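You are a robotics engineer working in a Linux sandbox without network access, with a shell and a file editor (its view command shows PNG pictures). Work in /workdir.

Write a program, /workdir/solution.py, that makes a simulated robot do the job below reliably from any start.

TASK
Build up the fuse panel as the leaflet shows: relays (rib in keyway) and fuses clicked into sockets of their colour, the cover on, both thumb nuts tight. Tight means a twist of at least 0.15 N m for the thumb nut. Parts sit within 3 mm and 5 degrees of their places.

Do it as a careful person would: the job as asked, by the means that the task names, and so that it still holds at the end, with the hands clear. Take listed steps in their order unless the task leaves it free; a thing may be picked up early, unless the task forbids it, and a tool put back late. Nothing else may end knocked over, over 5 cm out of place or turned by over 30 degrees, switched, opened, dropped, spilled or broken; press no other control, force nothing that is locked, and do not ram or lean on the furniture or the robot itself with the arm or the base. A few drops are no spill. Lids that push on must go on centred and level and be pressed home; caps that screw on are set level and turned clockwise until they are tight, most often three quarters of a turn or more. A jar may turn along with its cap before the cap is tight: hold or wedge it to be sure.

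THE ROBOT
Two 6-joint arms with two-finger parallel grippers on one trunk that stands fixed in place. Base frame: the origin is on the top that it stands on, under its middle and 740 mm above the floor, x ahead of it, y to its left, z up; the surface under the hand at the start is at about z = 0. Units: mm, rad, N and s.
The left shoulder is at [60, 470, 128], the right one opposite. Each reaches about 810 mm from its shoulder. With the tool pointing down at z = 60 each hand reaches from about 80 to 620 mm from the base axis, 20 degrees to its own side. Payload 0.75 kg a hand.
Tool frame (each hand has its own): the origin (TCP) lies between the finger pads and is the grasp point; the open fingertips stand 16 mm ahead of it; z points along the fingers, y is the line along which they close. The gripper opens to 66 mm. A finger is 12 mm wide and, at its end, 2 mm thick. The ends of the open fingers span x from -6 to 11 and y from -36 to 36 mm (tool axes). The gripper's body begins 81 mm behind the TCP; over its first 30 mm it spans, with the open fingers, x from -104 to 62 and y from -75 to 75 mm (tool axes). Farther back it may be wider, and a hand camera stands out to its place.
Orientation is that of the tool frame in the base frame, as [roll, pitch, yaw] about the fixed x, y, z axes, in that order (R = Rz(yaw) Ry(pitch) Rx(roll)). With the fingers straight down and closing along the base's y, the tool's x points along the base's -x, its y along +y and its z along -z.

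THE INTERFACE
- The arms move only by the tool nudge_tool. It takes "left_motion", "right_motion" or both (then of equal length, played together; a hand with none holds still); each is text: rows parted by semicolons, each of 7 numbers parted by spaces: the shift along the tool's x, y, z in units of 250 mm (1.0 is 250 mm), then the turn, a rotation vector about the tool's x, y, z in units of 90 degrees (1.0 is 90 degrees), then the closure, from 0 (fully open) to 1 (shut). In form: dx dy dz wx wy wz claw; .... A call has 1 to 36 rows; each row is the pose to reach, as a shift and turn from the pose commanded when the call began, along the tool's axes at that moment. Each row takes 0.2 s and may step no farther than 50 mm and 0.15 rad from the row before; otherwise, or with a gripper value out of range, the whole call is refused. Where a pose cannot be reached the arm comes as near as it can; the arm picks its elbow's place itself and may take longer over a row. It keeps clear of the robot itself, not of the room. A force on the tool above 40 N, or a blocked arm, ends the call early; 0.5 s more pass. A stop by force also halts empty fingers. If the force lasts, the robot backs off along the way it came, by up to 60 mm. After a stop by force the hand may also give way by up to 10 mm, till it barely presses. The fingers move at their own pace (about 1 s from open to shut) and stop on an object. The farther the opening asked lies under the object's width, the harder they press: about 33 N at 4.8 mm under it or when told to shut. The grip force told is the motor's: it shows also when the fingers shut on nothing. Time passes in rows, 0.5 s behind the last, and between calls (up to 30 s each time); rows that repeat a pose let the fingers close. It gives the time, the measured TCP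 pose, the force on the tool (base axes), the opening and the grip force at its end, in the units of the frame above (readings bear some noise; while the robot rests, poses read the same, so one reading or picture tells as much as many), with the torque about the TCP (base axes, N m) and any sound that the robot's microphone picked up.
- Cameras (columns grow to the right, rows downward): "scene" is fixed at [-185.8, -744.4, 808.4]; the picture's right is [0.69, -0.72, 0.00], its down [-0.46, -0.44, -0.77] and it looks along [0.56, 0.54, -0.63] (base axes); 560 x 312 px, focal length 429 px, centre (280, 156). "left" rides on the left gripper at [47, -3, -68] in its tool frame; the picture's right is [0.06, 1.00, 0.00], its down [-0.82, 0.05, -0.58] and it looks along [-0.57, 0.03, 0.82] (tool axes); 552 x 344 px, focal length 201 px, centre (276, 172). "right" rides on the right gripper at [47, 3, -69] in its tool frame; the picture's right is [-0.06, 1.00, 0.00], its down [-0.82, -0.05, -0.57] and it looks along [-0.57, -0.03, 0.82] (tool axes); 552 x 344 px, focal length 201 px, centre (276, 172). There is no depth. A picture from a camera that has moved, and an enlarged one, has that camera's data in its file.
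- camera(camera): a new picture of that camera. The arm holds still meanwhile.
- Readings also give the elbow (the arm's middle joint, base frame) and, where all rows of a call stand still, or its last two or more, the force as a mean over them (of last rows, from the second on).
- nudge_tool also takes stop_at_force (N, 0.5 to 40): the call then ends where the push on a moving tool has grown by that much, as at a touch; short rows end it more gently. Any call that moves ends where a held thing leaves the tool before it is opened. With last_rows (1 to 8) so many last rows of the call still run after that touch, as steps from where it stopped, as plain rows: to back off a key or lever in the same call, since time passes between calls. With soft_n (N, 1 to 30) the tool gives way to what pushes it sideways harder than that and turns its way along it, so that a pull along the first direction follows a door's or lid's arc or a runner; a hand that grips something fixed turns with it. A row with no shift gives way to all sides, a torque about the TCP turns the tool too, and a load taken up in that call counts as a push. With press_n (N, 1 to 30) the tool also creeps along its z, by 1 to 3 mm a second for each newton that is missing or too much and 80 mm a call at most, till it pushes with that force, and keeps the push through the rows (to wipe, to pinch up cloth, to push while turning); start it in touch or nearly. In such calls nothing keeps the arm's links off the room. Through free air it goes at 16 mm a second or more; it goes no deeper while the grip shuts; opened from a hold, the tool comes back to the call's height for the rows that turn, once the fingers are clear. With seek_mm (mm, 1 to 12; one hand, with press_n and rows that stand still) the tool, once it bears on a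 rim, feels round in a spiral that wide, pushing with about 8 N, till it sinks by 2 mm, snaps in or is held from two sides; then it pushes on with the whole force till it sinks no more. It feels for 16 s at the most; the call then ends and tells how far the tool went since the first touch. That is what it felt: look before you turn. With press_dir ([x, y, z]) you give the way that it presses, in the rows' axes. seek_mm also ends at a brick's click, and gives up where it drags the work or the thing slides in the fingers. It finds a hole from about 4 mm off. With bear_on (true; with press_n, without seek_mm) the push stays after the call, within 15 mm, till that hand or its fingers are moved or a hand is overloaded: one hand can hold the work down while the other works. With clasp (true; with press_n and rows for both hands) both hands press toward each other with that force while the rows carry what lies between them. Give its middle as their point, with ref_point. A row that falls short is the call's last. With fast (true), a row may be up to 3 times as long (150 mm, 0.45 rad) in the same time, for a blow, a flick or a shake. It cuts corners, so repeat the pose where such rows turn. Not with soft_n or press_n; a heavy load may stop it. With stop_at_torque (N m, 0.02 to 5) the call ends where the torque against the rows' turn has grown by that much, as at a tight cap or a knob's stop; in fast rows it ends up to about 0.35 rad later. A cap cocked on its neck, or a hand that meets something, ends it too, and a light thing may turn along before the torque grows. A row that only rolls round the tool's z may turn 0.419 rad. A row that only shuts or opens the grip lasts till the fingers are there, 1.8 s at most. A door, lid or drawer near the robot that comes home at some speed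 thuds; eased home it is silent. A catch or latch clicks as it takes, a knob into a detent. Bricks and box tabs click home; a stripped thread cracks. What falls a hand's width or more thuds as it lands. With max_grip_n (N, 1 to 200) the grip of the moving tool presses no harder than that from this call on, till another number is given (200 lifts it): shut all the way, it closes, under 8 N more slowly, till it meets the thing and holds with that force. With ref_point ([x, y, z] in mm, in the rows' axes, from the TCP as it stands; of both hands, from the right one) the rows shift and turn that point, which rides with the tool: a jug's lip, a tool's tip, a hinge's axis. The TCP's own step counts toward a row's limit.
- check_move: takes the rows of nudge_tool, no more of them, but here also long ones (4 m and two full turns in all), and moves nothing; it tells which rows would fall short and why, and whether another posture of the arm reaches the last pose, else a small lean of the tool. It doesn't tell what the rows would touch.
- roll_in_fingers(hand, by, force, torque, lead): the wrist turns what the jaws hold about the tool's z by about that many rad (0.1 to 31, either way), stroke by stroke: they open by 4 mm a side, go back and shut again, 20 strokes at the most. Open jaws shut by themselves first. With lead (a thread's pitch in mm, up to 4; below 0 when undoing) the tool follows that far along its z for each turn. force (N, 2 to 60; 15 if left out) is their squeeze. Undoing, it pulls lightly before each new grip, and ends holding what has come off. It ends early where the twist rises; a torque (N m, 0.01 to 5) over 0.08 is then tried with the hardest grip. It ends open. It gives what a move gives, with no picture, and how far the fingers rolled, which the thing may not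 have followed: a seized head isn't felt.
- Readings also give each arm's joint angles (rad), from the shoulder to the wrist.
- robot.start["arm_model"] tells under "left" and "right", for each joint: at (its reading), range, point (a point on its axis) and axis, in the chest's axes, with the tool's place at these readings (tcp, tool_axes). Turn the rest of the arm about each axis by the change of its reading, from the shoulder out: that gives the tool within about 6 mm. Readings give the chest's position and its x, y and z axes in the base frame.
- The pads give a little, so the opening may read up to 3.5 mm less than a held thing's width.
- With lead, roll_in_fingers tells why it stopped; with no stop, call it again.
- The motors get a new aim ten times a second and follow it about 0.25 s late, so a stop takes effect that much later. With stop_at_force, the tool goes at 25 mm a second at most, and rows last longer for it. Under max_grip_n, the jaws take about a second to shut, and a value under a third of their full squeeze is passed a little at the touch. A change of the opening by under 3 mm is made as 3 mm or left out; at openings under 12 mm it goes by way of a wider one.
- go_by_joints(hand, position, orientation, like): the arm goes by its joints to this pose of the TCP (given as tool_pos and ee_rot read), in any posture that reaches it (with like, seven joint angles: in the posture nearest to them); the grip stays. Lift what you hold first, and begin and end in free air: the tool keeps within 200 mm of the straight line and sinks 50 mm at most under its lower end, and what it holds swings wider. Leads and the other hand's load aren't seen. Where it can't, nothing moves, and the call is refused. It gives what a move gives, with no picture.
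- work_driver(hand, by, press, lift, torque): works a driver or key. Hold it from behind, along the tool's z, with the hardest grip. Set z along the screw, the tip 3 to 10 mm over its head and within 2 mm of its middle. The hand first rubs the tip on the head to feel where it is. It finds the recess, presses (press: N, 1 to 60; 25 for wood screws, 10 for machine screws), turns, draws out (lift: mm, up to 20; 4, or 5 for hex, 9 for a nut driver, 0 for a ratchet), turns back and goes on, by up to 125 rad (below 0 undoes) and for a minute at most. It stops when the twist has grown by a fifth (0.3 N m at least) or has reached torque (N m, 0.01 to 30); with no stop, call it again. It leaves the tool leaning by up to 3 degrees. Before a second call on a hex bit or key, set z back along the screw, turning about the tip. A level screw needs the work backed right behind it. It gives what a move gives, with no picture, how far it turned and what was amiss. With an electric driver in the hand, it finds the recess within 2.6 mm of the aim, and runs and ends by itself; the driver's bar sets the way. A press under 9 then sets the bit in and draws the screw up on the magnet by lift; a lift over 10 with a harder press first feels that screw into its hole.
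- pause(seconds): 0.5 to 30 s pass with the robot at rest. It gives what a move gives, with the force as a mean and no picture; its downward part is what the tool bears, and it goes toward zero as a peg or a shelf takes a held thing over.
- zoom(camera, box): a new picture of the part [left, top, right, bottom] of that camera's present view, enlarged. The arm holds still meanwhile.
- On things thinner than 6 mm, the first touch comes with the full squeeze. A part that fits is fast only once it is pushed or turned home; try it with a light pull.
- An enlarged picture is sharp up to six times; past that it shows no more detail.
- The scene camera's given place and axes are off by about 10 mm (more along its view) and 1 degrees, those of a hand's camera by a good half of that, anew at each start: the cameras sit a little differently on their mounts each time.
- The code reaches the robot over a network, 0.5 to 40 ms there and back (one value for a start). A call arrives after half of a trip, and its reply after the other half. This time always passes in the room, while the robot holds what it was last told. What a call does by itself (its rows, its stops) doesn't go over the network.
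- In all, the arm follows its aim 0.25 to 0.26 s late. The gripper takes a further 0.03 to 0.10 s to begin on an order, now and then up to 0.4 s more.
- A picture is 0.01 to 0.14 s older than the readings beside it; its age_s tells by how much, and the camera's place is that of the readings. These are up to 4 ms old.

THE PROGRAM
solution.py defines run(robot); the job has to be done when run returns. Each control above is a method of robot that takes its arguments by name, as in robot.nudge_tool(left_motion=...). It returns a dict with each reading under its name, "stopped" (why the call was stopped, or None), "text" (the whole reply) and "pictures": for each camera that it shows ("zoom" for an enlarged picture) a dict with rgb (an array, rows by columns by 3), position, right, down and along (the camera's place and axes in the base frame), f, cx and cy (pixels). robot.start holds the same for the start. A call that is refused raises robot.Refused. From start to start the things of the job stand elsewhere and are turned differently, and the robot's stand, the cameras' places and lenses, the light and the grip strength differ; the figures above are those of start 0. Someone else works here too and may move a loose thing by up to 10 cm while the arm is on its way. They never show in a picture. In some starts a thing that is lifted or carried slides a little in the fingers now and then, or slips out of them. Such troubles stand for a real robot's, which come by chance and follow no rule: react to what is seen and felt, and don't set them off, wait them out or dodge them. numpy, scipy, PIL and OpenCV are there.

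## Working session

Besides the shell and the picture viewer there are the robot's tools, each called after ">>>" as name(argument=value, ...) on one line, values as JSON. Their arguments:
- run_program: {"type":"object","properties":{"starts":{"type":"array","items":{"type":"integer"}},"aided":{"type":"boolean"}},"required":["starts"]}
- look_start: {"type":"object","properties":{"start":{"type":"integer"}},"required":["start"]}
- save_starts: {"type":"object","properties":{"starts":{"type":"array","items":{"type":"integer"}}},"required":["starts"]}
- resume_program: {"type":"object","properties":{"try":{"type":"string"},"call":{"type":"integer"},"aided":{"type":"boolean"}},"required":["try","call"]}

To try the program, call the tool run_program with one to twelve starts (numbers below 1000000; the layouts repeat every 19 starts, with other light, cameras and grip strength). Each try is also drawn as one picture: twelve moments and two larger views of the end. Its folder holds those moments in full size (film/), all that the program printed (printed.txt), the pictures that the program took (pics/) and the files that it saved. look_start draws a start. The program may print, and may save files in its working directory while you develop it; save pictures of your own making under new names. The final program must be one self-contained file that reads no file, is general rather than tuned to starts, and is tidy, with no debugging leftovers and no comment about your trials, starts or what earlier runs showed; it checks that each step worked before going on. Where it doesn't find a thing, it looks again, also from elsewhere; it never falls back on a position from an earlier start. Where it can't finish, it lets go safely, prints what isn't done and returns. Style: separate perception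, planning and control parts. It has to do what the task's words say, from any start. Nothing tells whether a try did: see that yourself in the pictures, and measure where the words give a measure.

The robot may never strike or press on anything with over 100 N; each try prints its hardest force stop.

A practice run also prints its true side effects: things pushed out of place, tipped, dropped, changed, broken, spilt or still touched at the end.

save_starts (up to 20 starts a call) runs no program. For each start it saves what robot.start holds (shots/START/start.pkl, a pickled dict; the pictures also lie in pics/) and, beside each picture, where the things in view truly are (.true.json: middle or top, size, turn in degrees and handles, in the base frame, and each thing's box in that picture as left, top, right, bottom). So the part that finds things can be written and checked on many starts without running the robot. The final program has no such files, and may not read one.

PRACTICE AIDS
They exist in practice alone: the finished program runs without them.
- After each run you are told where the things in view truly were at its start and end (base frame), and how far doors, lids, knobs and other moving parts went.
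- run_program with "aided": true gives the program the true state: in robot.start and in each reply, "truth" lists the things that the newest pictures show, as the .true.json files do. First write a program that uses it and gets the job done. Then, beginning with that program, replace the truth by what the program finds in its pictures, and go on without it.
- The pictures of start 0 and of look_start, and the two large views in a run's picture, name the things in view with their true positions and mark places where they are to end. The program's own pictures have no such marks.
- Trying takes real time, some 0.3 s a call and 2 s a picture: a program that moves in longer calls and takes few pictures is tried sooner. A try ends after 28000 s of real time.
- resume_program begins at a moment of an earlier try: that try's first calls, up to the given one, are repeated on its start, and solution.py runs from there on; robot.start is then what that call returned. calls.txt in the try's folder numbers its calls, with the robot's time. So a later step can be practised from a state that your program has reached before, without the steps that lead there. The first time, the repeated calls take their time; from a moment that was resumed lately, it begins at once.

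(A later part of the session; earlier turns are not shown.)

>>> run_program(starts=[1,3,4,6,8,9,12,15])

```text
start 1: the program ran to its end; ended at 2966 s after 1816 calls; force stops 0; side effects: none; picture: runs/033_start1/film.png
truly, at the start (base frame, mm): panel cover middle [386.0, -464.0, 29.0], turned 64.0 degrees; blue relay middle [546.0, 242.0, 14.0], turned 168.0 degrees; white relay middle [167.0, 38.0, 14.0], turned -95.0 degrees; purple relay middle [157.0, 273.0, 14.0], turned 84.0 degrees; white relay middle [428.0, 44.0, 14.0], turned -164.0 degrees; blue relay middle [213.0, 362.0, 14.0], turned 36.0 degrees; green blade fuse middle [272.0, 401.0, 5.0], turned -25.0 degrees; yellow blade fuse middle [96.0, -115.0, 5.0], turned -100.0 degrees; red blade fuse middle [398.0, 124.0, 5.0], turned -2.0 degrees; yellow blade fuse middle [138.0, -60.0, 5.0], turned -41.0 degrees; orange blade fuse middle [457.0, 135.0, 5.0], turned 31.0 degrees; blue blade fuse middle [405.0, 203.0, 5.0], turned 84.0 degrees; orange blade fuse middle [354.0, 388.0, 5.0], turned 117.0 degrees; yellow blade fuse middle [285.0, 231.0, 5.0], turned -89.0 degrees; green blade fuse middle [443.0, -69.0, 5.0], turned 22.0 degrees; red blade fuse middle [108.0, 2.0, 5.0], turned 71.0 degrees
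truly, at the end (base frame, mm): panel cover middle [274.0, -101.0, 59.0], turned 90.0 degrees; blue relay middle [314.0, -189.0, 41.0], turned -90.0 degrees; white relay middle [314.0, -145.0, 42.0], turned -90.0 degrees; purple relay middle [314.0, -100.0, 41.0], turned -90.0 degrees; white relay middle [314.0, -56.0, 41.0], turned -90.0 degrees; blue relay middle [314.0, -12.0, 42.0], turned -90.0 degrees; green blade fuse middle [264.0, -7.0, 39.0], turned 90.0 degrees; yellow blade fuse middle [264.0, -44.0, 38.0], turned 90.0 degrees; red blade fuse middle [226.0, -156.0, 39.0], turned 90.0 degrees; yellow blade fuse middle [264.0, -119.0, 39.0], turned 90.0 degrees; orange blade fuse middle [226.0, -7.0, 38.0], turned 90.0 degrees; blue blade fuse middle [226.0, -44.0, 39.0], turned 90.0 degrees; orange blade fuse middle [264.0, -156.0, 39.0], turned 90.0 degrees; blue blade fuse middle [264.0, -193.0, 39.0], turned 90.0 degrees; yellow blade fuse middle [226.0, -82.0, 39.0], turned 90.0 degrees; green blade fuse middle [226.0, -192.0, 38.0], turned 90.0 degrees
Trouble: the dark thumb nut does not go into its place.
Trouble: the dark thumb nut does not go into its place.
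The fuse panel is built up.
calls 1816 sim 2966 wall 2173 in calls 1839 pics 252

start 3: the program ran to its end; ended at 2411 s after 1479 calls; force stops 0; side effects: none; picture: runs/033_start3/film.png
truly, at the start (base frame, mm): panel cover middle [274.0, -434.0, 29.0], turned 90.0 degrees; blue relay middle [89.0, 333.0, 14.0], turned -43.0 degrees; white relay middle [386.0, 369.0, 14.0], turned 172.0 degrees; purple relay middle [558.0, 230.0, 14.0], turned 166.0 degrees; white relay middle [354.0, 109.0, 14.0], turned 82.0 degrees; blue relay middle [363.0, 415.0, 14.0], turned 137.0 degrees; green blade fuse middle [534.0, 350.0, 5.0], turned -115.0 degrees; yellow blade fuse middle [113.0, 135.0, 5.0], turned 100.0 degrees; red blade fuse middle [413.0, 126.0, 5.0], turned -127.0 degrees; yellow blade fuse middle [454.0, 259.0, 5.0], turned -44.0 degrees; orange blade fuse middle [101.0, -78.0, 5.0], turned 97.0 degrees; blue blade fuse middle [409.0, 40.0, 5.0], turned 54.0 degrees; orange blade fuse middle [219.0, 429.0, 5.0], turned 165.0 degrees; blue blade fuse middle [134.0, 2.0, 5.0], turned -58.0 degrees; yellow blade fuse middle [420.0, 201.0, 5.0], turned -2.0 degrees; green blade fuse middle [524.0, 294.0, 5.0], turned -173.0 degrees
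truly, at the end (base frame, mm): panel cover middle [275.0, -51.0, 59.0], turned 90.0 degrees; blue relay middle [314.0, -139.0, 41.0], turned -90.0 degrees; white relay middle [314.0, -5.0, 41.0], turned -90.0 degrees; purple relay middle [314.0, -50.0, 42.0], turned -90.0 degrees; white relay middle [314.0, -95.0, 41.0], turned -90.0 degrees; blue relay middle [314.0, 39.0, 41.0], turned -90.0 degrees; green blade fuse middle [226.0, -69.0, 38.0], turned 90.0 degrees; yellow blade fuse middle [264.0, -69.0, 38.0], turned 90.0 degrees; red blade fuse middle [226.0, -106.0, 39.0], turned 90.0 degrees; yellow blade fuse middle [264.0, 5.0, 39.0], turned 90.0 degrees; orange blade fuse middle [226.0, 43.0, 38.0], turned 90.0 degrees; blue blade fuse middle [226.0, 6.0, 39.0], turned 90.0 degrees; orange blade fuse middle [264.0, -106.0, 39.0], turned 90.0 degrees; yellow blade fuse middle [226.0, -31.0, 39.0], turned 90.0 degrees; green blade fuse middle [264.0, 43.0, 39.0], turned 90.0 degrees; green blade fuse middle [226.0, -143.0, 39.0], turned 90.0 degrees
Trouble: the dark thumb nut does not go into its place.
The fuse panel is built up.
calls 1479 sim 2411 wall 1839 in calls 1595 pics 194

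start 4: the program ran to its end; ended at 2566 s after 1634 calls; force stops 0; side effects: none; picture: runs/033_start4/film.png
truly, at the start (base frame, mm): panel cover middle [374.0, -475.0, 29.0], turned 4.0 degrees; blue relay middle [593.0, 381.0, 14.0], turned 138.0 degrees; purple relay middle [402.0, 422.0, 14.0], turned 56.0 degrees; white relay middle [575.0, 284.0, 14.0], turned 151.0 degrees; green blade fuse middle [508.0, 181.0, 5.0], turned -43.0 degrees; yellow blade fuse middle [397.0, 275.0, 5.0], turned 26.0 degrees; red blade fuse middle [394.0, -180.0, 5.0], turned 158.0 degrees; yellow blade fuse middle [446.0, 217.0, 5.0], turned 33.0 degrees; orange blade fuse middle [433.0, -39.0, 5.0], turned -85.0 degrees; blue blade fuse middle [612.0, 194.0, 5.0], turned 139.0 degrees; blue blade fuse middle [425.0, -103.0, 5.0], turned -25.0 degrees; yellow blade fuse middle [149.0, -39.0, 5.0], turned 89.0 degrees; green blade fuse middle [158.0, 35.0, 5.0], turned 76.0 degrees; red blade fuse middle [424.0, 144.0, 5.0], turned -159.0 degrees; green blade fuse middle [338.0, 396.0, 5.0], turned -146.0 degrees; thumb nut middle [153.0, -219.0, 8.0], turned 12.0 degrees
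truly, at the end (base frame, mm): panel cover middle [275.0, -50.0, 59.0], turned 90.0 degrees; blue relay middle [314.0, 39.0, 41.0], turned -90.0 degrees; purple relay middle [314.0, -50.0, 42.0], turned -90.0 degrees; white relay middle [314.0, -6.0, 42.0], turned -90.0 degrees; green blade fuse middle [226.0, -142.0, 39.0], turned 90.0 degrees; yellow blade fuse middle [226.0, -32.0, 38.0], turned -90.0 degrees; red blade fuse middle [226.0, -105.0, 39.0], turned 90.0 degrees; yellow blade fuse middle [264.0, 6.0, 38.0], turned 90.0 degrees; orange blade fuse middle [264.0, -105.0, 39.0], turned 90.0 degrees; blue blade fuse middle [226.0, 6.0, 39.0], turned 90.0 degrees; orange blade fuse middle [226.0, 43.0, 39.0], turned 90.0 degrees; blue blade fuse middle [264.0, -142.0, 39.0], turned 90.0 degrees; green blade fuse middle [264.0, 43.0, 39.0], turned 90.0 degrees; red blade fuse middle [264.0, -31.0, 38.0], turned 90.0 degrees; green blade fuse middle [226.0, -68.0, 39.0], turned 90.0 degrees; thumb nut middle [275.0, 74.0, 77.0], turned 165.0 degrees
Trouble: the fingers missed the blue fuse.
Trouble: the fingers missed the blue fuse.
Trouble: the fingers missed the blue fuse.
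The fuse panel is built up.
calls 1634 sim 2566 wall 1928 in calls 1613 pics 211

start 6: the program ran to its end; ended at 2443 s after 1447 calls; force stops 0; side effects: none; picture: runs/033_start6/film.png
truly, at the start (base frame, mm): panel cover middle [422.0, -480.0, 29.0], turned -164.0 degrees; blue relay middle [296.0, 376.0, 14.0], turned -143.0 degrees; white relay middle [431.0, 207.0, 14.0], turned 102.0 degrees; purple relay middle [450.0, 26.0, 14.0], turned 79.0 degrees; white relay middle [651.0, 211.0, 14.0], turned -115.0 degrees; blue relay middle [72.0, 130.0, 14.0], turned -146.0 degrees; green blade fuse middle [427.0, 161.0, 5.0], turned 178.0 degrees; yellow blade fuse middle [231.0, 62.0, 5.0], turned 138.0 degrees; red blade fuse middle [558.0, 196.0, 5.0], turned -107.0 degrees; yellow blade fuse middle [140.0, -104.0, 5.0], turned -165.0 degrees; orange blade fuse middle [406.0, 374.0, 5.0], turned 51.0 degrees; blue blade fuse middle [59.0, 246.0, 5.0], turned -62.0 degrees; orange blade fuse middle [423.0, 87.0, 5.0], turned 18.0 degrees; blue blade fuse middle [84.0, 20.0, 5.0], turned -125.0 degrees; yellow blade fuse middle [143.0, 294.0, 5.0], turned -15.0 degrees; green blade fuse middle [158.0, 27.0, 5.0], turned 162.0 degrees
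truly, at the end (base frame, mm): panel cover middle [274.0, -100.0, 59.0], turned -90.0 degrees; blue relay middle [314.0, -189.0, 41.0], turned -90.0 degrees; white relay middle [314.0, -145.0, 42.0], turned -90.0 degrees; purple relay middle [314.0, -100.0, 41.0], turned -90.0 degrees; white relay middle [314.0, -56.0, 41.0], turned -90.0 degrees; blue relay middle [314.0, -11.0, 41.0], turned -90.0 degrees; green blade fuse middle [226.0, -119.0, 39.0], turned 90.0 degrees; red blade fuse middle [264.0, -82.0, 39.0], turned 90.0 degrees; orange blade fuse middle [226.0, -7.0, 39.0], turned 90.0 degrees; orange blade fuse middle [264.0, -156.0, 39.0], turned 90.0 degrees; blue blade fuse middle [226.0, -44.0, 39.0], turned 90.0 degrees; yellow blade fuse middle [264.0, -45.0, 38.0], turned 90.0 degrees; red blade fuse middle [226.0, -156.0, 39.0], turned 90.0 degrees; green blade fuse middle [264.0, -7.0, 39.0], turned 90.0 degrees; thumb nut middle [275.0, 24.0, 77.0], turned 128.0 degrees; thumb nut middle [275.0, -224.0, 77.0], turned 127.0 degrees
Trouble: the dark cover does not lie as expected.
The fuse panel is built up.
calls 1447 sim 2443 wall 1774 in calls 1511 pics 191

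start 8: the program ran to its end; ended at 2482 s after 1580 calls; force stops 0; side effects: none; picture: runs/033_start8/film.png
truly, at the start (base frame, mm): panel cover middle [386.0, -476.0, 29.0], turned 42.0 degrees; blue relay middle [514.0, 385.0, 14.0], turned 47.0 degrees; white relay middle [425.0, 108.0, 14.0], turned -133.0 degrees; purple relay middle [220.0, 406.0, 14.0], turned -149.0 degrees; white relay middle [311.0, 385.0, 14.0], turned -26.0 degrees; blue relay middle [69.0, 68.0, 14.0], turned 89.0 degrees; green blade fuse middle [395.0, 180.0, 5.0], turned -180.0 degrees; yellow blade fuse middle [285.0, 446.0, 5.0], turned -156.0 degrees; red blade fuse middle [122.0, -120.0, 5.0], turned 33.0 degrees; yellow blade fuse middle [440.0, 233.0, 5.0], turned 144.0 degrees; orange blade fuse middle [523.0, 204.0, 5.0], turned 126.0 degrees; blue blade fuse middle [522.0, 282.0, 5.0], turned 47.0 degrees; orange blade fuse middle [445.0, 17.0, 5.0], turned -156.0 degrees; blue blade fuse middle [413.0, 268.0, 5.0], turned 163.0 degrees; yellow blade fuse middle [440.0, -177.0, 5.0], turned 82.0 degrees; green blade fuse middle [299.0, 124.0, 6.0], turned -69.0 degrees
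truly, at the end (base frame, mm): panel cover middle [275.0, -51.0, 59.0], turned 90.0 degrees; blue relay middle [314.0, -139.0, 41.0], turned -90.0 degrees; white relay middle [315.0, -94.0, 41.0], turned -90.0 degrees; purple relay middle [314.0, -50.0, 42.0], turned -90.0 degrees; white relay middle [314.0, -6.0, 41.0], turned -90.0 degrees; blue relay middle [314.0, 39.0, 41.0], turned -90.0 degrees; green blade fuse middle [226.0, -69.0, 39.0], turned 90.0 degrees; yellow blade fuse middle [264.0, -68.0, 39.0], turned 90.0 degrees; red blade fuse middle [264.0, -31.0, 39.0], turned 90.0 degrees; yellow blade fuse middle [264.0, 5.0, 38.0], turned 90.0 degrees; orange blade fuse middle [226.0, 43.0, 38.0], turned 90.0 degrees; blue blade fuse middle [226.0, 6.0, 38.0], turned 90.0 degrees; orange blade fuse middle [264.0, -106.0, 39.0], turned 90.0 degrees; blue blade fuse middle [264.0, -143.0, 39.0], turned 90.0 degrees; yellow blade fuse middle [226.0, -31.0, 38.0], turned 90.0 degrees; green blade fuse middle [226.0, -143.0, 39.0], turned 90.0 degrees
Trouble: the dark thumb nut does not go into its place.
Trouble: the dark thumb nut does not go into its place.
The fuse panel is built up.
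calls 1580 sim 2482 wall 1853 in calls 1592 pics 210

start 9: the program ran to its end; ended at 1511 s after 1082 calls; force stops 0; side effects: none; picture: runs/033_start9/film.png
truly, at the start (base frame, mm): panel cover middle [291.0, -469.0, 29.0], turned 63.0 degrees; blue relay middle [449.0, 222.0, 14.0], turned -26.0 degrees; white relay middle [525.0, 373.0, 14.0], turned -33.0 degrees; purple relay middle [426.0, 309.0, 27.0], turned -90.0 degrees; white relay middle [156.0, 237.0, 14.0], turned 143.0 degrees; blue relay middle [168.0, 148.0, 14.0], turned 125.0 degrees; green blade fuse middle [417.0, 140.0, 5.0], turned -96.0 degrees; yellow blade fuse middle [299.0, 395.0, 5.0], turned 38.0 degrees; red blade fuse middle [544.0, 194.0, 5.0], turned -144.0 degrees; yellow blade fuse middle [427.0, 52.0, 5.0], turned -25.0 degrees; orange blade fuse middle [121.0, 303.0, 5.0], turned 120.0 degrees; blue blade fuse middle [299.0, 108.0, 8.0], turned -168.0 degrees; orange blade fuse middle [418.0, -9.0, 5.0], turned 159.0 degrees; blue blade fuse middle [355.0, 120.0, 5.0], turned -177.0 degrees; yellow blade fuse middle [396.0, -74.0, 6.0], turned -62.0 degrees; green blade fuse middle [390.0, 414.0, 5.0], turned 139.0 degrees
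truly, at the end (base frame, mm): panel cover middle [291.0, -469.0, 29.0], turned 63.0 degrees; blue relay middle [314.0, 39.0, 41.0], turned -90.0 degrees; white relay middle [314.0, -95.0, 42.0], turned -90.0 degrees; purple relay middle [447.0, 316.0, 27.0], turned -86.0 degrees; white relay middle [314.0, -6.0, 41.0], turned -90.0 degrees; blue relay middle [314.0, -139.0, 42.0], turned -90.0 degrees; green blade fuse middle [417.0, 140.0, 5.0], turned -96.0 degrees; yellow blade fuse middle [299.0, 395.0, 5.0], turned 38.0 degrees; red blade fuse middle [544.0, 194.0, 5.0], turned -144.0 degrees; yellow blade fuse middle [427.0, 52.0, 5.0], turned -25.0 degrees; orange blade fuse middle [121.0, 303.0, 5.0], turned 120.0 degrees; blue blade fuse middle [299.0, 108.0, 8.0], turned -168.0 degrees; orange blade fuse middle [418.0, -9.0, 5.0], turned 159.0 degrees; blue blade fuse middle [355.0, 120.0, 5.0], turned -177.0 degrees; yellow blade fuse middle [396.0, -74.0, 6.0], turned -62.0 degrees; green blade fuse middle [390.0, 414.0, 5.0], turned 139.0 degrees
ble: the fingers missed the purple relay.
Trouble: the fingers missed the purple relay.
Trouble: the fingers missed the purple relay.
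Trouble: the fingers missed the purple relay.
Trouble: the fingers missed the purple relay.
Trouble: the fingers missed the purple relay.
Trouble: the purple relay does not lie as expected.
Trouble: the fingers missed the purple relay.
Trouble: the purple relay does not lie as expected.
Trouble: the fingers missed the purple relay.
Trouble: the fingers missed the purple relay.
Trouble: the fingers missed the purple relay.
Trouble: the fingers missed the purple relay.
Trouble: the fingers missed the purple relay.
Trouble: the fingers missed the purple relay.
Trouble: the fingers missed the purple relay.
Trouble: the fingers missed the purple relay.
Trouble: the blue relay does not lie as expected.
Trouble: the fingers missed the purple relay.
Trouble: the fingers missed the purple relay.
Trouble: the fingers missed the purple relay.
Trouble: the fingers missed the purple relay.
Trouble: the fingers missed the purple relay.
Trouble: the fingers missed the purple relay.
Trouble: the fingers missed the purple relay.
Trouble: the fingers missed the purple relay.
Trouble: the fingers missed the purple relay.
Trouble: the fingers missed the purple relay.
Trouble: the fingers missed the purple relay.
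Trouble: the fingers missed the purple relay.
Trouble: the fingers missed the purple relay.
Trouble: the fingers missed the purple relay.
Trouble: the purple relay does not lie as expected.
Trouble: the fingers missed the purple relay.
Trouble: the fingers missed the purple relay.
Trouble: the fingers missed the purple relay.
Trouble: the fingers missed the purple relay.
Trouble: the fingers missed the purple relay.
Trouble: the fingers missed the purple relay.
Not done: purple relay in row 1, place 3 from the right; blue fuse in row 2, place 1 from the right; orange fuse in row 2, place 2 from the right; yellow fuse in row 2, place 3 from the right; red fuse in row 2, place 4 from the right; yellow fuse in row 2, place 5 from the right; green fuse in row 2, place 6 from the right; green fuse in row 3, place 1 from the right; red fuse in row 3, place 2 from the right; green fuse in row 3, place 3 from the right; yellow fuse in row 3, place 4 from the right; blue fuse in row 3, place 5 from the right; orange fuse in row 3, place 6 from the right; cover; right thumb nut; left thumb nut.
calls 1082 sim 1511 wall 1215 in calls 868 pics 172

start 12: the program ran to its end; ended at 3159 s after 2041 calls; force stops 12, the hardest at 44 N; side effects: none; picture: runs/033_start12/film.png
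truly, at the start (base frame, mm): panel cover middle [285.0, -404.0, 29.0], turned 87.0 degrees; white relay middle [100.0, 128.0, 14.0], turned -49.0 degrees; purple relay middle [334.0, 433.0, 14.0], turned -41.0 degrees; white relay middle [338.0, 373.0, 14.0], turned 141.0 degrees; blue relay middle [422.0, 228.0, 14.0], turned 153.0 degrees; green blade fuse middle [399.0, 4.0, 5.0], turned 6.0 degrees; yellow blade fuse middle [164.0, 132.0, 5.0], turned -154.0 degrees; red blade fuse middle [426.0, 164.0, 5.0], turned 26.0 degrees; yellow blade fuse middle [132.0, 221.0, 5.0], turned -104.0 degrees; orange blade fuse middle [534.0, 262.0, 5.0], turned 50.0 degrees; blue blade fuse middle [404.0, 446.0, 5.0], turned 114.0 degrees; orange blade fuse middle [385.0, -121.0, 5.0], turned 176.0 degrees; blue blade fuse middle [102.0, 11.0, 5.0], turned 50.0 degrees; yellow blade fuse middle [605.0, 264.0, 5.0], turned -87.0 degrees; green blade fuse middle [194.0, 424.0, 5.0], turned -37.0 degrees; red blade fuse middle [259.0, 128.0, 7.0], turned 64.0 degrees
truly, at the end (base frame, mm): panel cover middle [275.0, -50.0, 59.0], turned 90.0 degrees; purple relay middle [314.0, -50.0, 41.0], turned -90.0 degrees; white relay middle [314.0, -6.0, 42.0], turned -90.0 degrees; blue relay middle [314.0, 39.0, 41.0], turned -90.0 degrees; green blade fuse middle [226.0, -68.0, 39.0], turned 90.0 degrees; red blade fuse middle [264.0, -31.0, 38.0], turned 90.0 degrees; yellow blade fuse middle [264.0, 6.0, 39.0], turned 90.0 degrees; orange blade fuse middle [264.0, -105.0, 39.0], turned 90.0 degrees; blue blade fuse middle [264.0, -142.0, 39.0], turned 90.0 degrees; orange blade fuse middle [226.0, 43.0, 39.0], turned 90.0 degrees; blue blade fuse middle [226.0, 6.0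, 39.0], turned 90.0 degrees; yellow blade fuse middle [226.0, -31.0, 39.0], turned 90.0 degrees; green blade fuse middle [226.0, -142.0, 39.0], turned 90.0 degrees; red blade fuse middle [226.0, -105.0, 39.0], turned 90.0 degrees; green blade fuse middle [264.0, 43.0, 39.0], turned 90.0 degrees; thumb nut middle [275.0, 74.0, 77.0], turned 157.0 degrees
Trouble: the purple relay in row 1, place 3 from the right did not click.
Trouble: the purple relay in row 1, place 3 from the right did not click.
Trouble: the purple relay in row 1, place 3 from the right has to be put in again.
Trouble: the purple relay in row 1, place 3 from the right did not click.
Trouble: the purple relay in row 1, place 3 from the right did not click.
Trouble: the purple relay in row 1, place 3 from the right has to be put in again.
Trouble: the purple relay in row 1, place 3 from the right did not click.
Trouble: the purple relay in row 1, place 3 from the right did not click.
Trouble: the purple relay in row 1, place 3 from the right has to be put in again.
Trouble: the purple relay slipped from the fingers.
Trouble: the fingers missed the purple relay.
Trouble: the fingers missed the purple relay.
Trouble: the fingers missed the purple relay.
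Trouble: the fingers missed the purple relay.
Trouble: the fingers missed the purple relay.
Trouble: the fingers missed the purple relay.
Trouble: the fingers missed the purple relay.
Trouble: the fingers missed the purple relay.
Trouble: the fingers missed the purple relay.
Trouble: the fingers missed the purple relay.
Trouble: the fingers missed the purple relay.
Trouble: the purple relay does not lie as expected.
Trouble: the fingers missed the purple relay.
Trouble: the fingers missed the purple relay.
Trouble: the fingers missed the purple relay.
Trouble: the fingers missed the purple relay.
Trouble: the fingers missed the purple relay.
Trouble: the fingers missed the purple relay.
Trouble: the fingers missed the purple relay.
Trouble: the fingers missed the purple relay.
Trouble: the fingers missed the purple relay.
Trouble: the white relay does not lie as expected.
The fuse panel is built up.
calls 2041 sim 3159 wall 2320 in calls 1907 pics 247

start 15: the program ran to its end; ended at 2313 s after 1772 calls; force stops 0; side effects: none; picture: runs/033_start15/film.png
truly, at the start (base frame, mm): panel cover middle [456.0, -461.0, 29.0], turned 26.0 degrees; blue relay middle [87.0, -35.0, 14.0], turned -137.0 degrees; white relay middle [414.0, 221.0, 14.0], turned 130.0 degrees; purple relay middle [248.0, 447.0, 14.0], turned -152.0 degrees; white relay middle [530.0, 200.0, 14.0], turned -15.0 degrees; blue relay middle [92.0, 331.0, 14.0], turned 162.0 degrees; green blade fuse middle [120.0, 186.0, 5.0], turned 33.0 degrees; yellow blade fuse middle [309.0, 109.0, 5.0], turned -65.0 degrees; red blade fuse middle [421.0, -114.0, 5.0], turned 146.0 degrees; yellow blade fuse middle [452.0, 92.0, 5.0], turned -105.0 degrees; orange blade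 fuse middle [442.0, 162.0, 5.0], turned 15.0 degrees; blue blade fuse middle [47.0, 244.0, 5.0], turned -23.0 degrees; orange blade fuse middle [76.0, 39.0, 5.0], turned -16.0 degrees; blue blade fuse middle [181.0, -96.0, 5.0], turned 173.0 degrees; yellow blade fuse middle [156.0, 26.0, 5.0], turned 133.0 degrees; green blade fuse middle [253.0, 141.0, 25.0], turned 90.0 degrees
truly, at the end (base frame, mm): panel cover middle [456.0, -461.0, 29.0], turned 26.0 degrees; blue relay middle [314.0, 39.0, 41.0], turned -90.0 degrees; white relay middle [314.0, -95.0, 41.0], turned -90.0 degrees; purple relay middle [314.0, -50.0, 42.0], turned -90.0 degrees; white relay middle [314.0, -6.0, 42.0], turned -90.0 degrees; blue relay middle [314.0, -139.0, 42.0], turned -90.0 degrees; green blade fuse middle [264.0, 43.0, 39.0], turned 90.0 degrees; yellow blade fuse middle [226.0, -31.0, 38.0], turned 90.0 degrees; red blade fuse middle [226.0, -106.0, 39.0], turned 90.0 degrees; yellow blade fuse middle [264.0, 6.0, 39.0], turned 90.0 degrees; orange blade fuse middle [264.0, -106.0, 39.0], turned 90.0 degrees; blue blade fuse middle [264.0, -143.0, 39.0], turned 90.0 degrees; orange blade fuse middle [226.0, 43.0, 39.0], turned 90.0 degrees; blue blade fuse middle [226.0, 5.0, 38.0], turned 90.0 degrees; yellow blade fuse middle [264.0, -69.0, 39.0], turned 90.0 degrees; green blade fuse middle [253.0, 141.0, 25.0], turned 90.0 degrees
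Trouble: the fingers missed the blue relay.
Trouble: the fingers missed the blue relay.
Not done: green fuse in row 3, place 1 from the right; cover; right thumb nut; left thumb nut.
calls 1772 sim 2313 wall 1781 in calls 1375 pics 355
```

```bash
cd /workdir; ls; wc -l src/*.py; ls runs | tail -20; df -h . | tail -1
```

```text
__pycache__
build.py
cfg.py
conv.py
dev.py
devlog.py
ed.py
ev.py
exp1.py
exp2.py
exp3.py
exp4.py
explib.py
fp.py
grid.py
h.py
hf.py
hooks.py
kin.py
old
pics
pv.py
rect.py
runs
sh.py
shots
solution.py
src
start0
t1.py
t10.py
t11.py
t12.py
t13.py
t14.py
t15.py
t16.py
t2.py
t3.py
t4.py
t5.py
t6.py
t6b.py
t7.py
t8.py
t9.py
tmp
vis0.py
x1.py
x2.py
   123 src/1_geometry.py
   215 src/2_shapes.py
   350 src/3_control.py
   674 src/4_perception.py
   120 src/5_scene.py
   129 src/6_planning.py
   234 src/7_moves.py
   429 src/8_job.py
  2274 total
028_start0
029_start0
030_start0
030_start1
030_start2
030_start3
030_start4
030_start5
030_start6
030_start7
032_start0
032_start2
033_start1
033_start12
033_start15
033_start3
033_start4
033_start6
033_start8
033_start9
/dev/vda        252G   16G   66G  19% /
```

```bash
cd /workdir; cat src/1_geometry.py src/2_shapes.py
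```

```text
"""Builds up the fuse panel: relays, fuses, cover and thumb nuts.

The file has five parts: geometry, the shapes of the things, control of one arm,
perception, planning, and the job that ties them together. Units: mm, rad, N.
"""
import collections
import contextlib
import copy
import functools
import itertools

import cv2
import numpy as np
from scipy.optimize import least_squares
from scipy.spatial import ConvexHull
from scipy.spatial.transform import Rotation


# ======================================================================================
# Geometry and kinematics
# ======================================================================================

X, Y, Z = np.eye(3)
DOWN = np.diag([-1.0, 1.0, -1.0])
deg = np.radians


def rot(axis, angle):
    return cv2.Rodrigues(np.asarray(axis, float) * angle)[0]


def frame(R=None, p=None):
    T = np.eye(4)
    if R is not None:
        T[:3, :3] = R
    if p is not None:
        T[:3, 3] = p
    return T


def inv(T):
    return frame(T[:3, :3].T, -T[:3, :3].T @ T[:3, 3])


def apply(T, points):
    return np.asarray(points) @ T[:3, :3].T + T[:3, 3]


def shifted(T, by):
    return frame(T[:3, :3], T[:3, 3] + by)


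def twist(v):
    """Pose from a shift and a rotation vector."""
    return frame(rot(v[3:], 1.0), v[:3])


def rotvec(R):
    return Rotation.from_matrix(R).as_rotvec()


def untwist(T):
    return np.r_[T[:3, 3], rotvec(T[:3, :3])]


def between(A, B, share):
    turn = rotvec(A[:3, :3].T @ B[:3, :3])
    return frame(A[:3, :3] @ rot(turn, share), A[:3, 3] + share * (B[:3, 3] - A[:3, 3]))


def norm(v):
    return np.linalg.norm(v, axis=-1)


def gap(A, B):
    """Distance and angle between two poses."""
    cosine = (np.trace(A[:3, :3].T @ B[:3, :3]) - 1) / 2
    return norm(A[:3, 3] - B[:3, 3]), np.arccos(np.clip(cosine, -1, 1))


class Chain:
    """Kinematics of one arm: waist, shoulder, elbow, forearm roll, wrist pitch, wrist roll."""

    UPPER, BEND, FORE, HAND = 305.9, 0.196, 300.0, 199.75
    LOW = np.array([-2.9, -1.7, 0.36, -2.9, 0.2, -2.93])
    HIGH = np.array([2.9, 1.17, 2.65, 2.9, 2.1, 2.93])

    def __init__(self, shoulder):
        self.shoulder = np.array(shoulder, float)

    def links(self, q):
        """A point on each joint's axis, the axes, and the tool's pose."""
        waist = rot(Z, q[0])
        elbow = self.shoulder + waist @ rot(Y, q[1] + self.BEND)[:, 2] * self.UPPER
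        fore = waist @ rot(Y, q[1] + q[2])
        wrist = elbow + fore[:, 2] * self.FORE
        rolled = fore @ rot(Z, q[3])
        R = rolled @ rot(Y, q[4]) @ rot(Z, q[5])
        points = np.array([self.shoulder, self.shoulder, elbow, wrist, wrist, wrist])
        axes = np.array([Z, waist[:, 1], waist[:, 1], fore[:, 2], rolled[:, 1], R[:, 2]])
        return points, axes, frame(R, wrist + R[:, 2] * self.HAND)

    def tool(self, q):
        return self.links(q)[2]

    def jacobian(self, q):
        points, axes, T = self.links(q)
        return np.c_[np.cross(axes, T[:3, 3] - points), axes].T

    def joints(self, T):
        """The elbow-up solution; a pose out of reach gives a stretched arm."""
        w = T[:3, 3] - T[:3, 2] * self.HAND - self.shoulder
        a, b = self.UPPER, self.FORE
        elbow = np.arccos(np.clip((w @ w - a * a - b * b) / (2 * a * b), -1, 1))
        upper = np.arctan2(np.hypot(w[0], w[1]), w[2]) - np.arctan2(b * np.sin(elbow), a + b * np.cos(elbow))
        waist = np.arctan2(w[1], w[0])
        M = (rot(Z, waist) @ rot(Y, upper + elbow)).T @ T[:3, :3]
        return np.array([waist, upper - self.BEND, elbow + self.BEND, np.arctan2(M[1, 2], M[0, 2]),
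                         np.arccos(np.clip(M[2, 2], -1, 1)), np.arctan2(M[2, 1], -M[2, 0])])

    def slack(self, q):
        """How far the nearest joint is from the end of its usable range."""
        return min((q - self.LOW).min(), (self.HIGH - q).min())


# ======================================================================================
# Shapes of the things
# ======================================================================================

# The panel's frame lies in the middle of its top face, x toward the relays, y to the left.
PANEL_HEIGHT = 34.0
PANEL_HALF = np.array([74.0, 135.0])
STUDS = np.array([[0.3, -124.0, 0.0], [0.3, 124.0, 0.0]])
POST_HEIGHT, PLATE_HEIGHT, STUD_HEIGHT = 31.5, 33.5, 43.7

# Rows in the leaflet's order: kind, x of the sockets, x of the labels, pitch, label size, colours.
ROWS = (
    ("relay", 41.3, 16.83, 44.4, (11.22, 38.3), ("blue", "white", "purple", "white", "blue")),
    ("fuse", -10.4, -23.84, 37.0, (10.3, 31.5), ("blue", "orange", "yellow", "red", "yellow", "green")),
    ("fuse", -48.5, -61.96, 37.0, (10.3, 31.5), ("green", "red", "green", "yellow", "blue", "orange")),
)

# Shares of red, green and blue of the table top and of grey things in a balanced picture.
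TABLE_SHARES, GREY_SHARES = np.float32([0.29, 0.395, 0.315]), np.float32([0.33, 0.35, 0.32])
# Hue (degrees), the saturation from which a pixel counts, and the tolerance of the hue (degrees).
HUES = {"blue": (-107, 0.11, 20), "purple": (-66, 0.07, 20), "yellow": (81, 0.13, 15), "orange": (53, 0.14, 13),
        "red": (29, 0.16, 13), "green": (171, 0.15, 25)}


class Box:
    def __init__(self, low, high, pose=np.eye(4)):
        low, high = np.array(low, float), np.array(high, float)
        self.pose = pose @ frame(p=(low + high) / 2)
        self.half = (high - low) / 2

    def at(self, pose):
        return Box(-self.half, self.half, pose @ self.pose)

    def corners(self, grown=0.0):
        return apply(self.pose, np.array(list(itertools.product((-1, 1), repeat=3))) * (self.half + grown))

    def beside(self, point):
        """How far a point lies outside the box, seen from above; negative within."""
        return (abs(apply(inv(self.pose), point)) - self.half)[:2].max()

    def skin(self, step):
        """Points all over the surface."""
        axes = [np.linspace(-h, h, int(np.ceil(2 * h / step)) + 1) for h in self.half]
        points = np.stack(np.meshgrid(*axes), -1).reshape(-1, 3)
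        return apply(self.pose, points[(abs(points) >= self.half - 1e-6).any(1)])


def bevelled(size, bevel):
    """Corners of a box with broken edges."""
    corners = np.array(list(itertools.product((-1, 1), repeat=3)))
    return np.vstack([corners * (np.array(size) / 2 - bevel * (1 - axis)) for axis in np.eye(3)])


def cylinder(radius, low, high):
    turn = np.arange(24) * np.pi / 12
    return np.array([[radius * np.cos(a), radius * np.sin(a), z] for z in (low, high) for a in turn])


class Kind:
    """The shape of a kind of thing: a convex body around its frame's origin, and trimmings on it.

    trimmings are (box, look, outward direction); rests are (turn, height, odds) for each way it can lie;
    the thing looks the same again after a turn of `period` about its own z. boxes enclose all of it,
    and `visible` are the corners of all that shows.
    """

    def __init__(self, name, body, trimmings, rests, period, boxes=None):
        self.name, self.body, self.trimmings, self.rests, self.period = name, body, trimmings, rests, period
        self.size = np.ptp(body, axis=0)
        self.boxes = boxes or [Box(body.min(0), body.max(0))] + [box for box, _, _ in trimmings]
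        self.visible = np.vstack([body] + [box.corners() for box, _, _ in trimmings])
        self.radius = norm(self.visible).max()


RACK_HEIGHT = 21.0
UP, OVER = np.eye(3), rot(X, np.pi)

# A part's z points away from its blades; a relay's x points to its rib.
FUSE = Kind("fuse", bevelled((9, 29, 21.7), 0.72),
            [(Box((-0.5, y - 4, -23.15), (0.5, y + 4, -10.85)), "metal", -Z) for y in (-8, 8)],
            [(rot(Y, np.pi / 2), 4.5, 1), (rot(X, np.pi / 2), 14.5, 0.92), (OVER, 10.85, 0.92), (UP, 23.15, 0.92)],
            np.pi)
RELAY = Kind("relay", bevelled((28, 28, 25), 1.0),
             [(Box((-8, -8.5, -23.5), (9, 8.5, -12.5)), "metal", -Z), (Box((14, -2, -12.5), (17, 2, 11.5)), "dark", X)],
             [(rot(X, np.pi / 2), 14, 1), (rot(X, -np.pi / 2), 14, 1), (rot(Y, -np.pi / 2), 14, 0.92),
              (rot(Y, np.pi / 2), 16, 0.92), (OVER, 12.5, 0.92), (UP, 23.5, 0.92)], 2 * np.pi)
# A thumb nut's frame lies in its knurled head; its hub is below.
NUT = Kind("thumb nut", cylinder(12.05, -6, 6), [(Box((-5.5, -5.5, -10), (5.5, 5.5, -6)), "dark", -Z)],
           [(UP, 10, 1), (rot(X, np.pi / 2), 12, 0.75)], deg(15))

# The cover is clear: its frame lies in its dark handle, y along it.
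COVER = Kind("cover", bevelled((14, 60, 20), 1.68), [], [(UP, 47, 1)], np.pi,
             [Box((-7, -30, -10), (7, 30, 10)), Box((-79, -140, -47), (79, 140, -10))])

# Things that only stand in the way. The leaflet is a tent.
RACKS = [Kind("rack", bevelled((*size, RACK_HEIGHT), 0), [], [(UP, RACK_HEIGHT / 2, 1)], np.pi)
         for size in ((168, 120), (260, 48))]
LEAFLET = Kind("leaflet", np.array([[x, y, z] for x, z in ((-95, 0), (95, 0), (0, 282)) for y in (-210, 210)]),
               [], [(UP, 0, 1)], np.pi,
               [Box((0, -210, 0), (60, 210, 298), frame(rot(Z, turn) @ rot(Y, 0.325), rot(Z, turn) @ [-95, 0, 0]))
                for turn in (0, np.pi)])


class Thing:
    def __init__(self, kind, colour, pose, score=0.0):
        self.kind, self.colour, self.pose, self.score = kind, colour, pose, score
        self.checked = False

    @property
    def place(self):
        return self.pose[:3, 3]

    @property
    def top(self):
        return apply(self.pose, self.kind.body)[:, 2].max()

    def boxes(self):
        return [box.at(self.pose) for box in self.kind.boxes]

    def hulls(self, grown=0.0):
        """The corners of convex solids that together cover what the thing hides."""
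        if self.kind is LEAFLET:
            return [apply(self.pose, LEAFLET.body + grown * np.sign(LEAFLET.body))]
        return [box.corners(grown) for box in self.boxes()]

    def __str__(self):
        return f"{self.colour} {self.kind.name}"


class Place:
    """Where a thing belongs on the panel: the middle of its body, and the turns in which it may sit there.

    The fingers let go of it `started` above that.
    """

    def __init__(self, name, kind, colour, middle, turns, started=0.0):
        self.name, self.kind, self.colour, self.middle, self.turns, self.started = name, kind, colour, middle, turns, started
        self.filled = self.fast = False

    def suits(self, thing):
        return thing.kind is self.kind and thing.colour == self.colour

    def seats(self, panel):
        return [panel @ frame(rot(Z, turn), self.middle) for turn in self.turns]

    def __str__(self):
        return self.name


class Socket(Place):
    def __init__(self, row, index):
        name, x, label_x, pitch, label_size, colours = ROWS[row]
        y = (index - (len(colours) - 1) / 2) * pitch
        kind, height, turns = (RELAY, 13.0, [np.pi]) if name == "relay" else (FUSE, 10.65, [np.pi, 0])
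        super().__init__(f"{colours[index]} {name} in row {row + 1}, place {index + 1} from the right",
                         kind, colours[index], np.array([x, y, height]), turns, 6.0)
        self.label, self.label_half = np.array([label_x, y, 0.0]), np.array(label_size) / 2
        self.presses = 0

    def label_box(self, panel):
        return Box((*-self.label_half, 0), (*self.label_half, 0), panel @ frame(p=self.label))


def leaflet_steps():
    """The places to be filled, grouped by the leaflet's steps."""
    rows = [[Socket(row, index) for index in range(len(ROWS[row][-1]))] for row in range(len(ROWS))]
    above = (PLATE_HEIGHT + 10) * Z
    cover = Place("cover", COVER, "dark", STUDS.mean(0) + above, [0, np.pi])
    nuts = [Place(f"{side} thumb nut", NUT, "dark", stud + above, deg(np.arange(0, 360, 15)), STUD_HEIGHT - PLATE_HEIGHT)
            for side, stud in zip(("right", "left"), STUDS)]
    return rows + [[cover], nuts]


SOCKETS = [socket for row in leaflet_steps()[:len(ROWS)] for socket in row]


def finger_sections(width):
    """Corners of one finger's cross-sections, from the tip back, in the tool's frame."""
    sections = []
    for back in (0, 3, 6, 10, 14, 19, 25, 32, 40, 50, 60, 71, 84, 97):
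        low, high = max(-2.5 - 0.42 * back, -29), min(8.5 + 0.21 * back, 29)
        inner, outer = width / 2 + 0.1 * back, width / 2 + min(2.2 + 0.42 * back, 38)
        sections.append([[x, y, 16 - back] for x in (low, (low + high) / 2, high) for y in (inner, outer)])
    return np.array(sections)


HAND_BODY = (Box((-22, -75, -110), (22, 75, -81)), Box((35, -12, -105), (65, 12, -80)),
             Box((-110, -22, -150), (-55, 22, -98)), Box((-55, -38, -200), (35, 38, -110)))
HAND_SKIN = np.vstack([box.skin(16) for box in HAND_BODY])


@functools.lru_cache(maxsize=256)
def hand_points(width, load=()):
    """Points on the gripper and on the boxes it carries, each with the room it should keep from other things."""
    finger = finger_sections(width).reshape(-1, 3)
    points = np.vstack([finger, finger * [1, -1, 1], HAND_SKIN] + [box.skin(20) for box in load])
    return points, np.clip((16 - points[:, 2]) * 0.04, 0, 4)


WIRES = Box((74, -17, -PANEL_HEIGHT), (116, 17, -4))
PANEL_BOXES = [Box((-74, -135, -PANEL_HEIGHT), (74, 135, 4.5)), WIRES]
PANEL_BOXES += [Box((-8, -8, 0), (8, 8, POST_HEIGHT), frame(p=stud)) for stud in STUDS]
PANEL_BOXES += [Box((-3.5, -3.5, 0), (3.5, 3.5, STUD_HEIGHT), frame(p=stud)) for stud in STUDS]
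PANEL_BOXES += [Box((-13, -12, -PANEL_HEIGHT), (13, 12, 12 - PANEL_HEIGHT), frame(p=[0, y, 0])) for y in (-146, 146)]


def robot_boxes():
    """The camera mast at the origin and the arms' bases."""
    boxes = [Box((-28, -28, 0), (28, 28, 700), frame(rot(Y, deg(-20)), [0, 0, 60]))]
    for x, y, radius, height in ((0, 0, 51, 75), *((60, y, *size) for y in (-470, 470) for size in ((108, 25), (72, 160)))):
        side = 0.42 * radius
        boxes += [Box((-radius, -side, 0), (radius, side, height), frame(rot(Z, turn), [x, y, 0])) for turn in deg([0, 45, 90, 135])]
    return boxes
```

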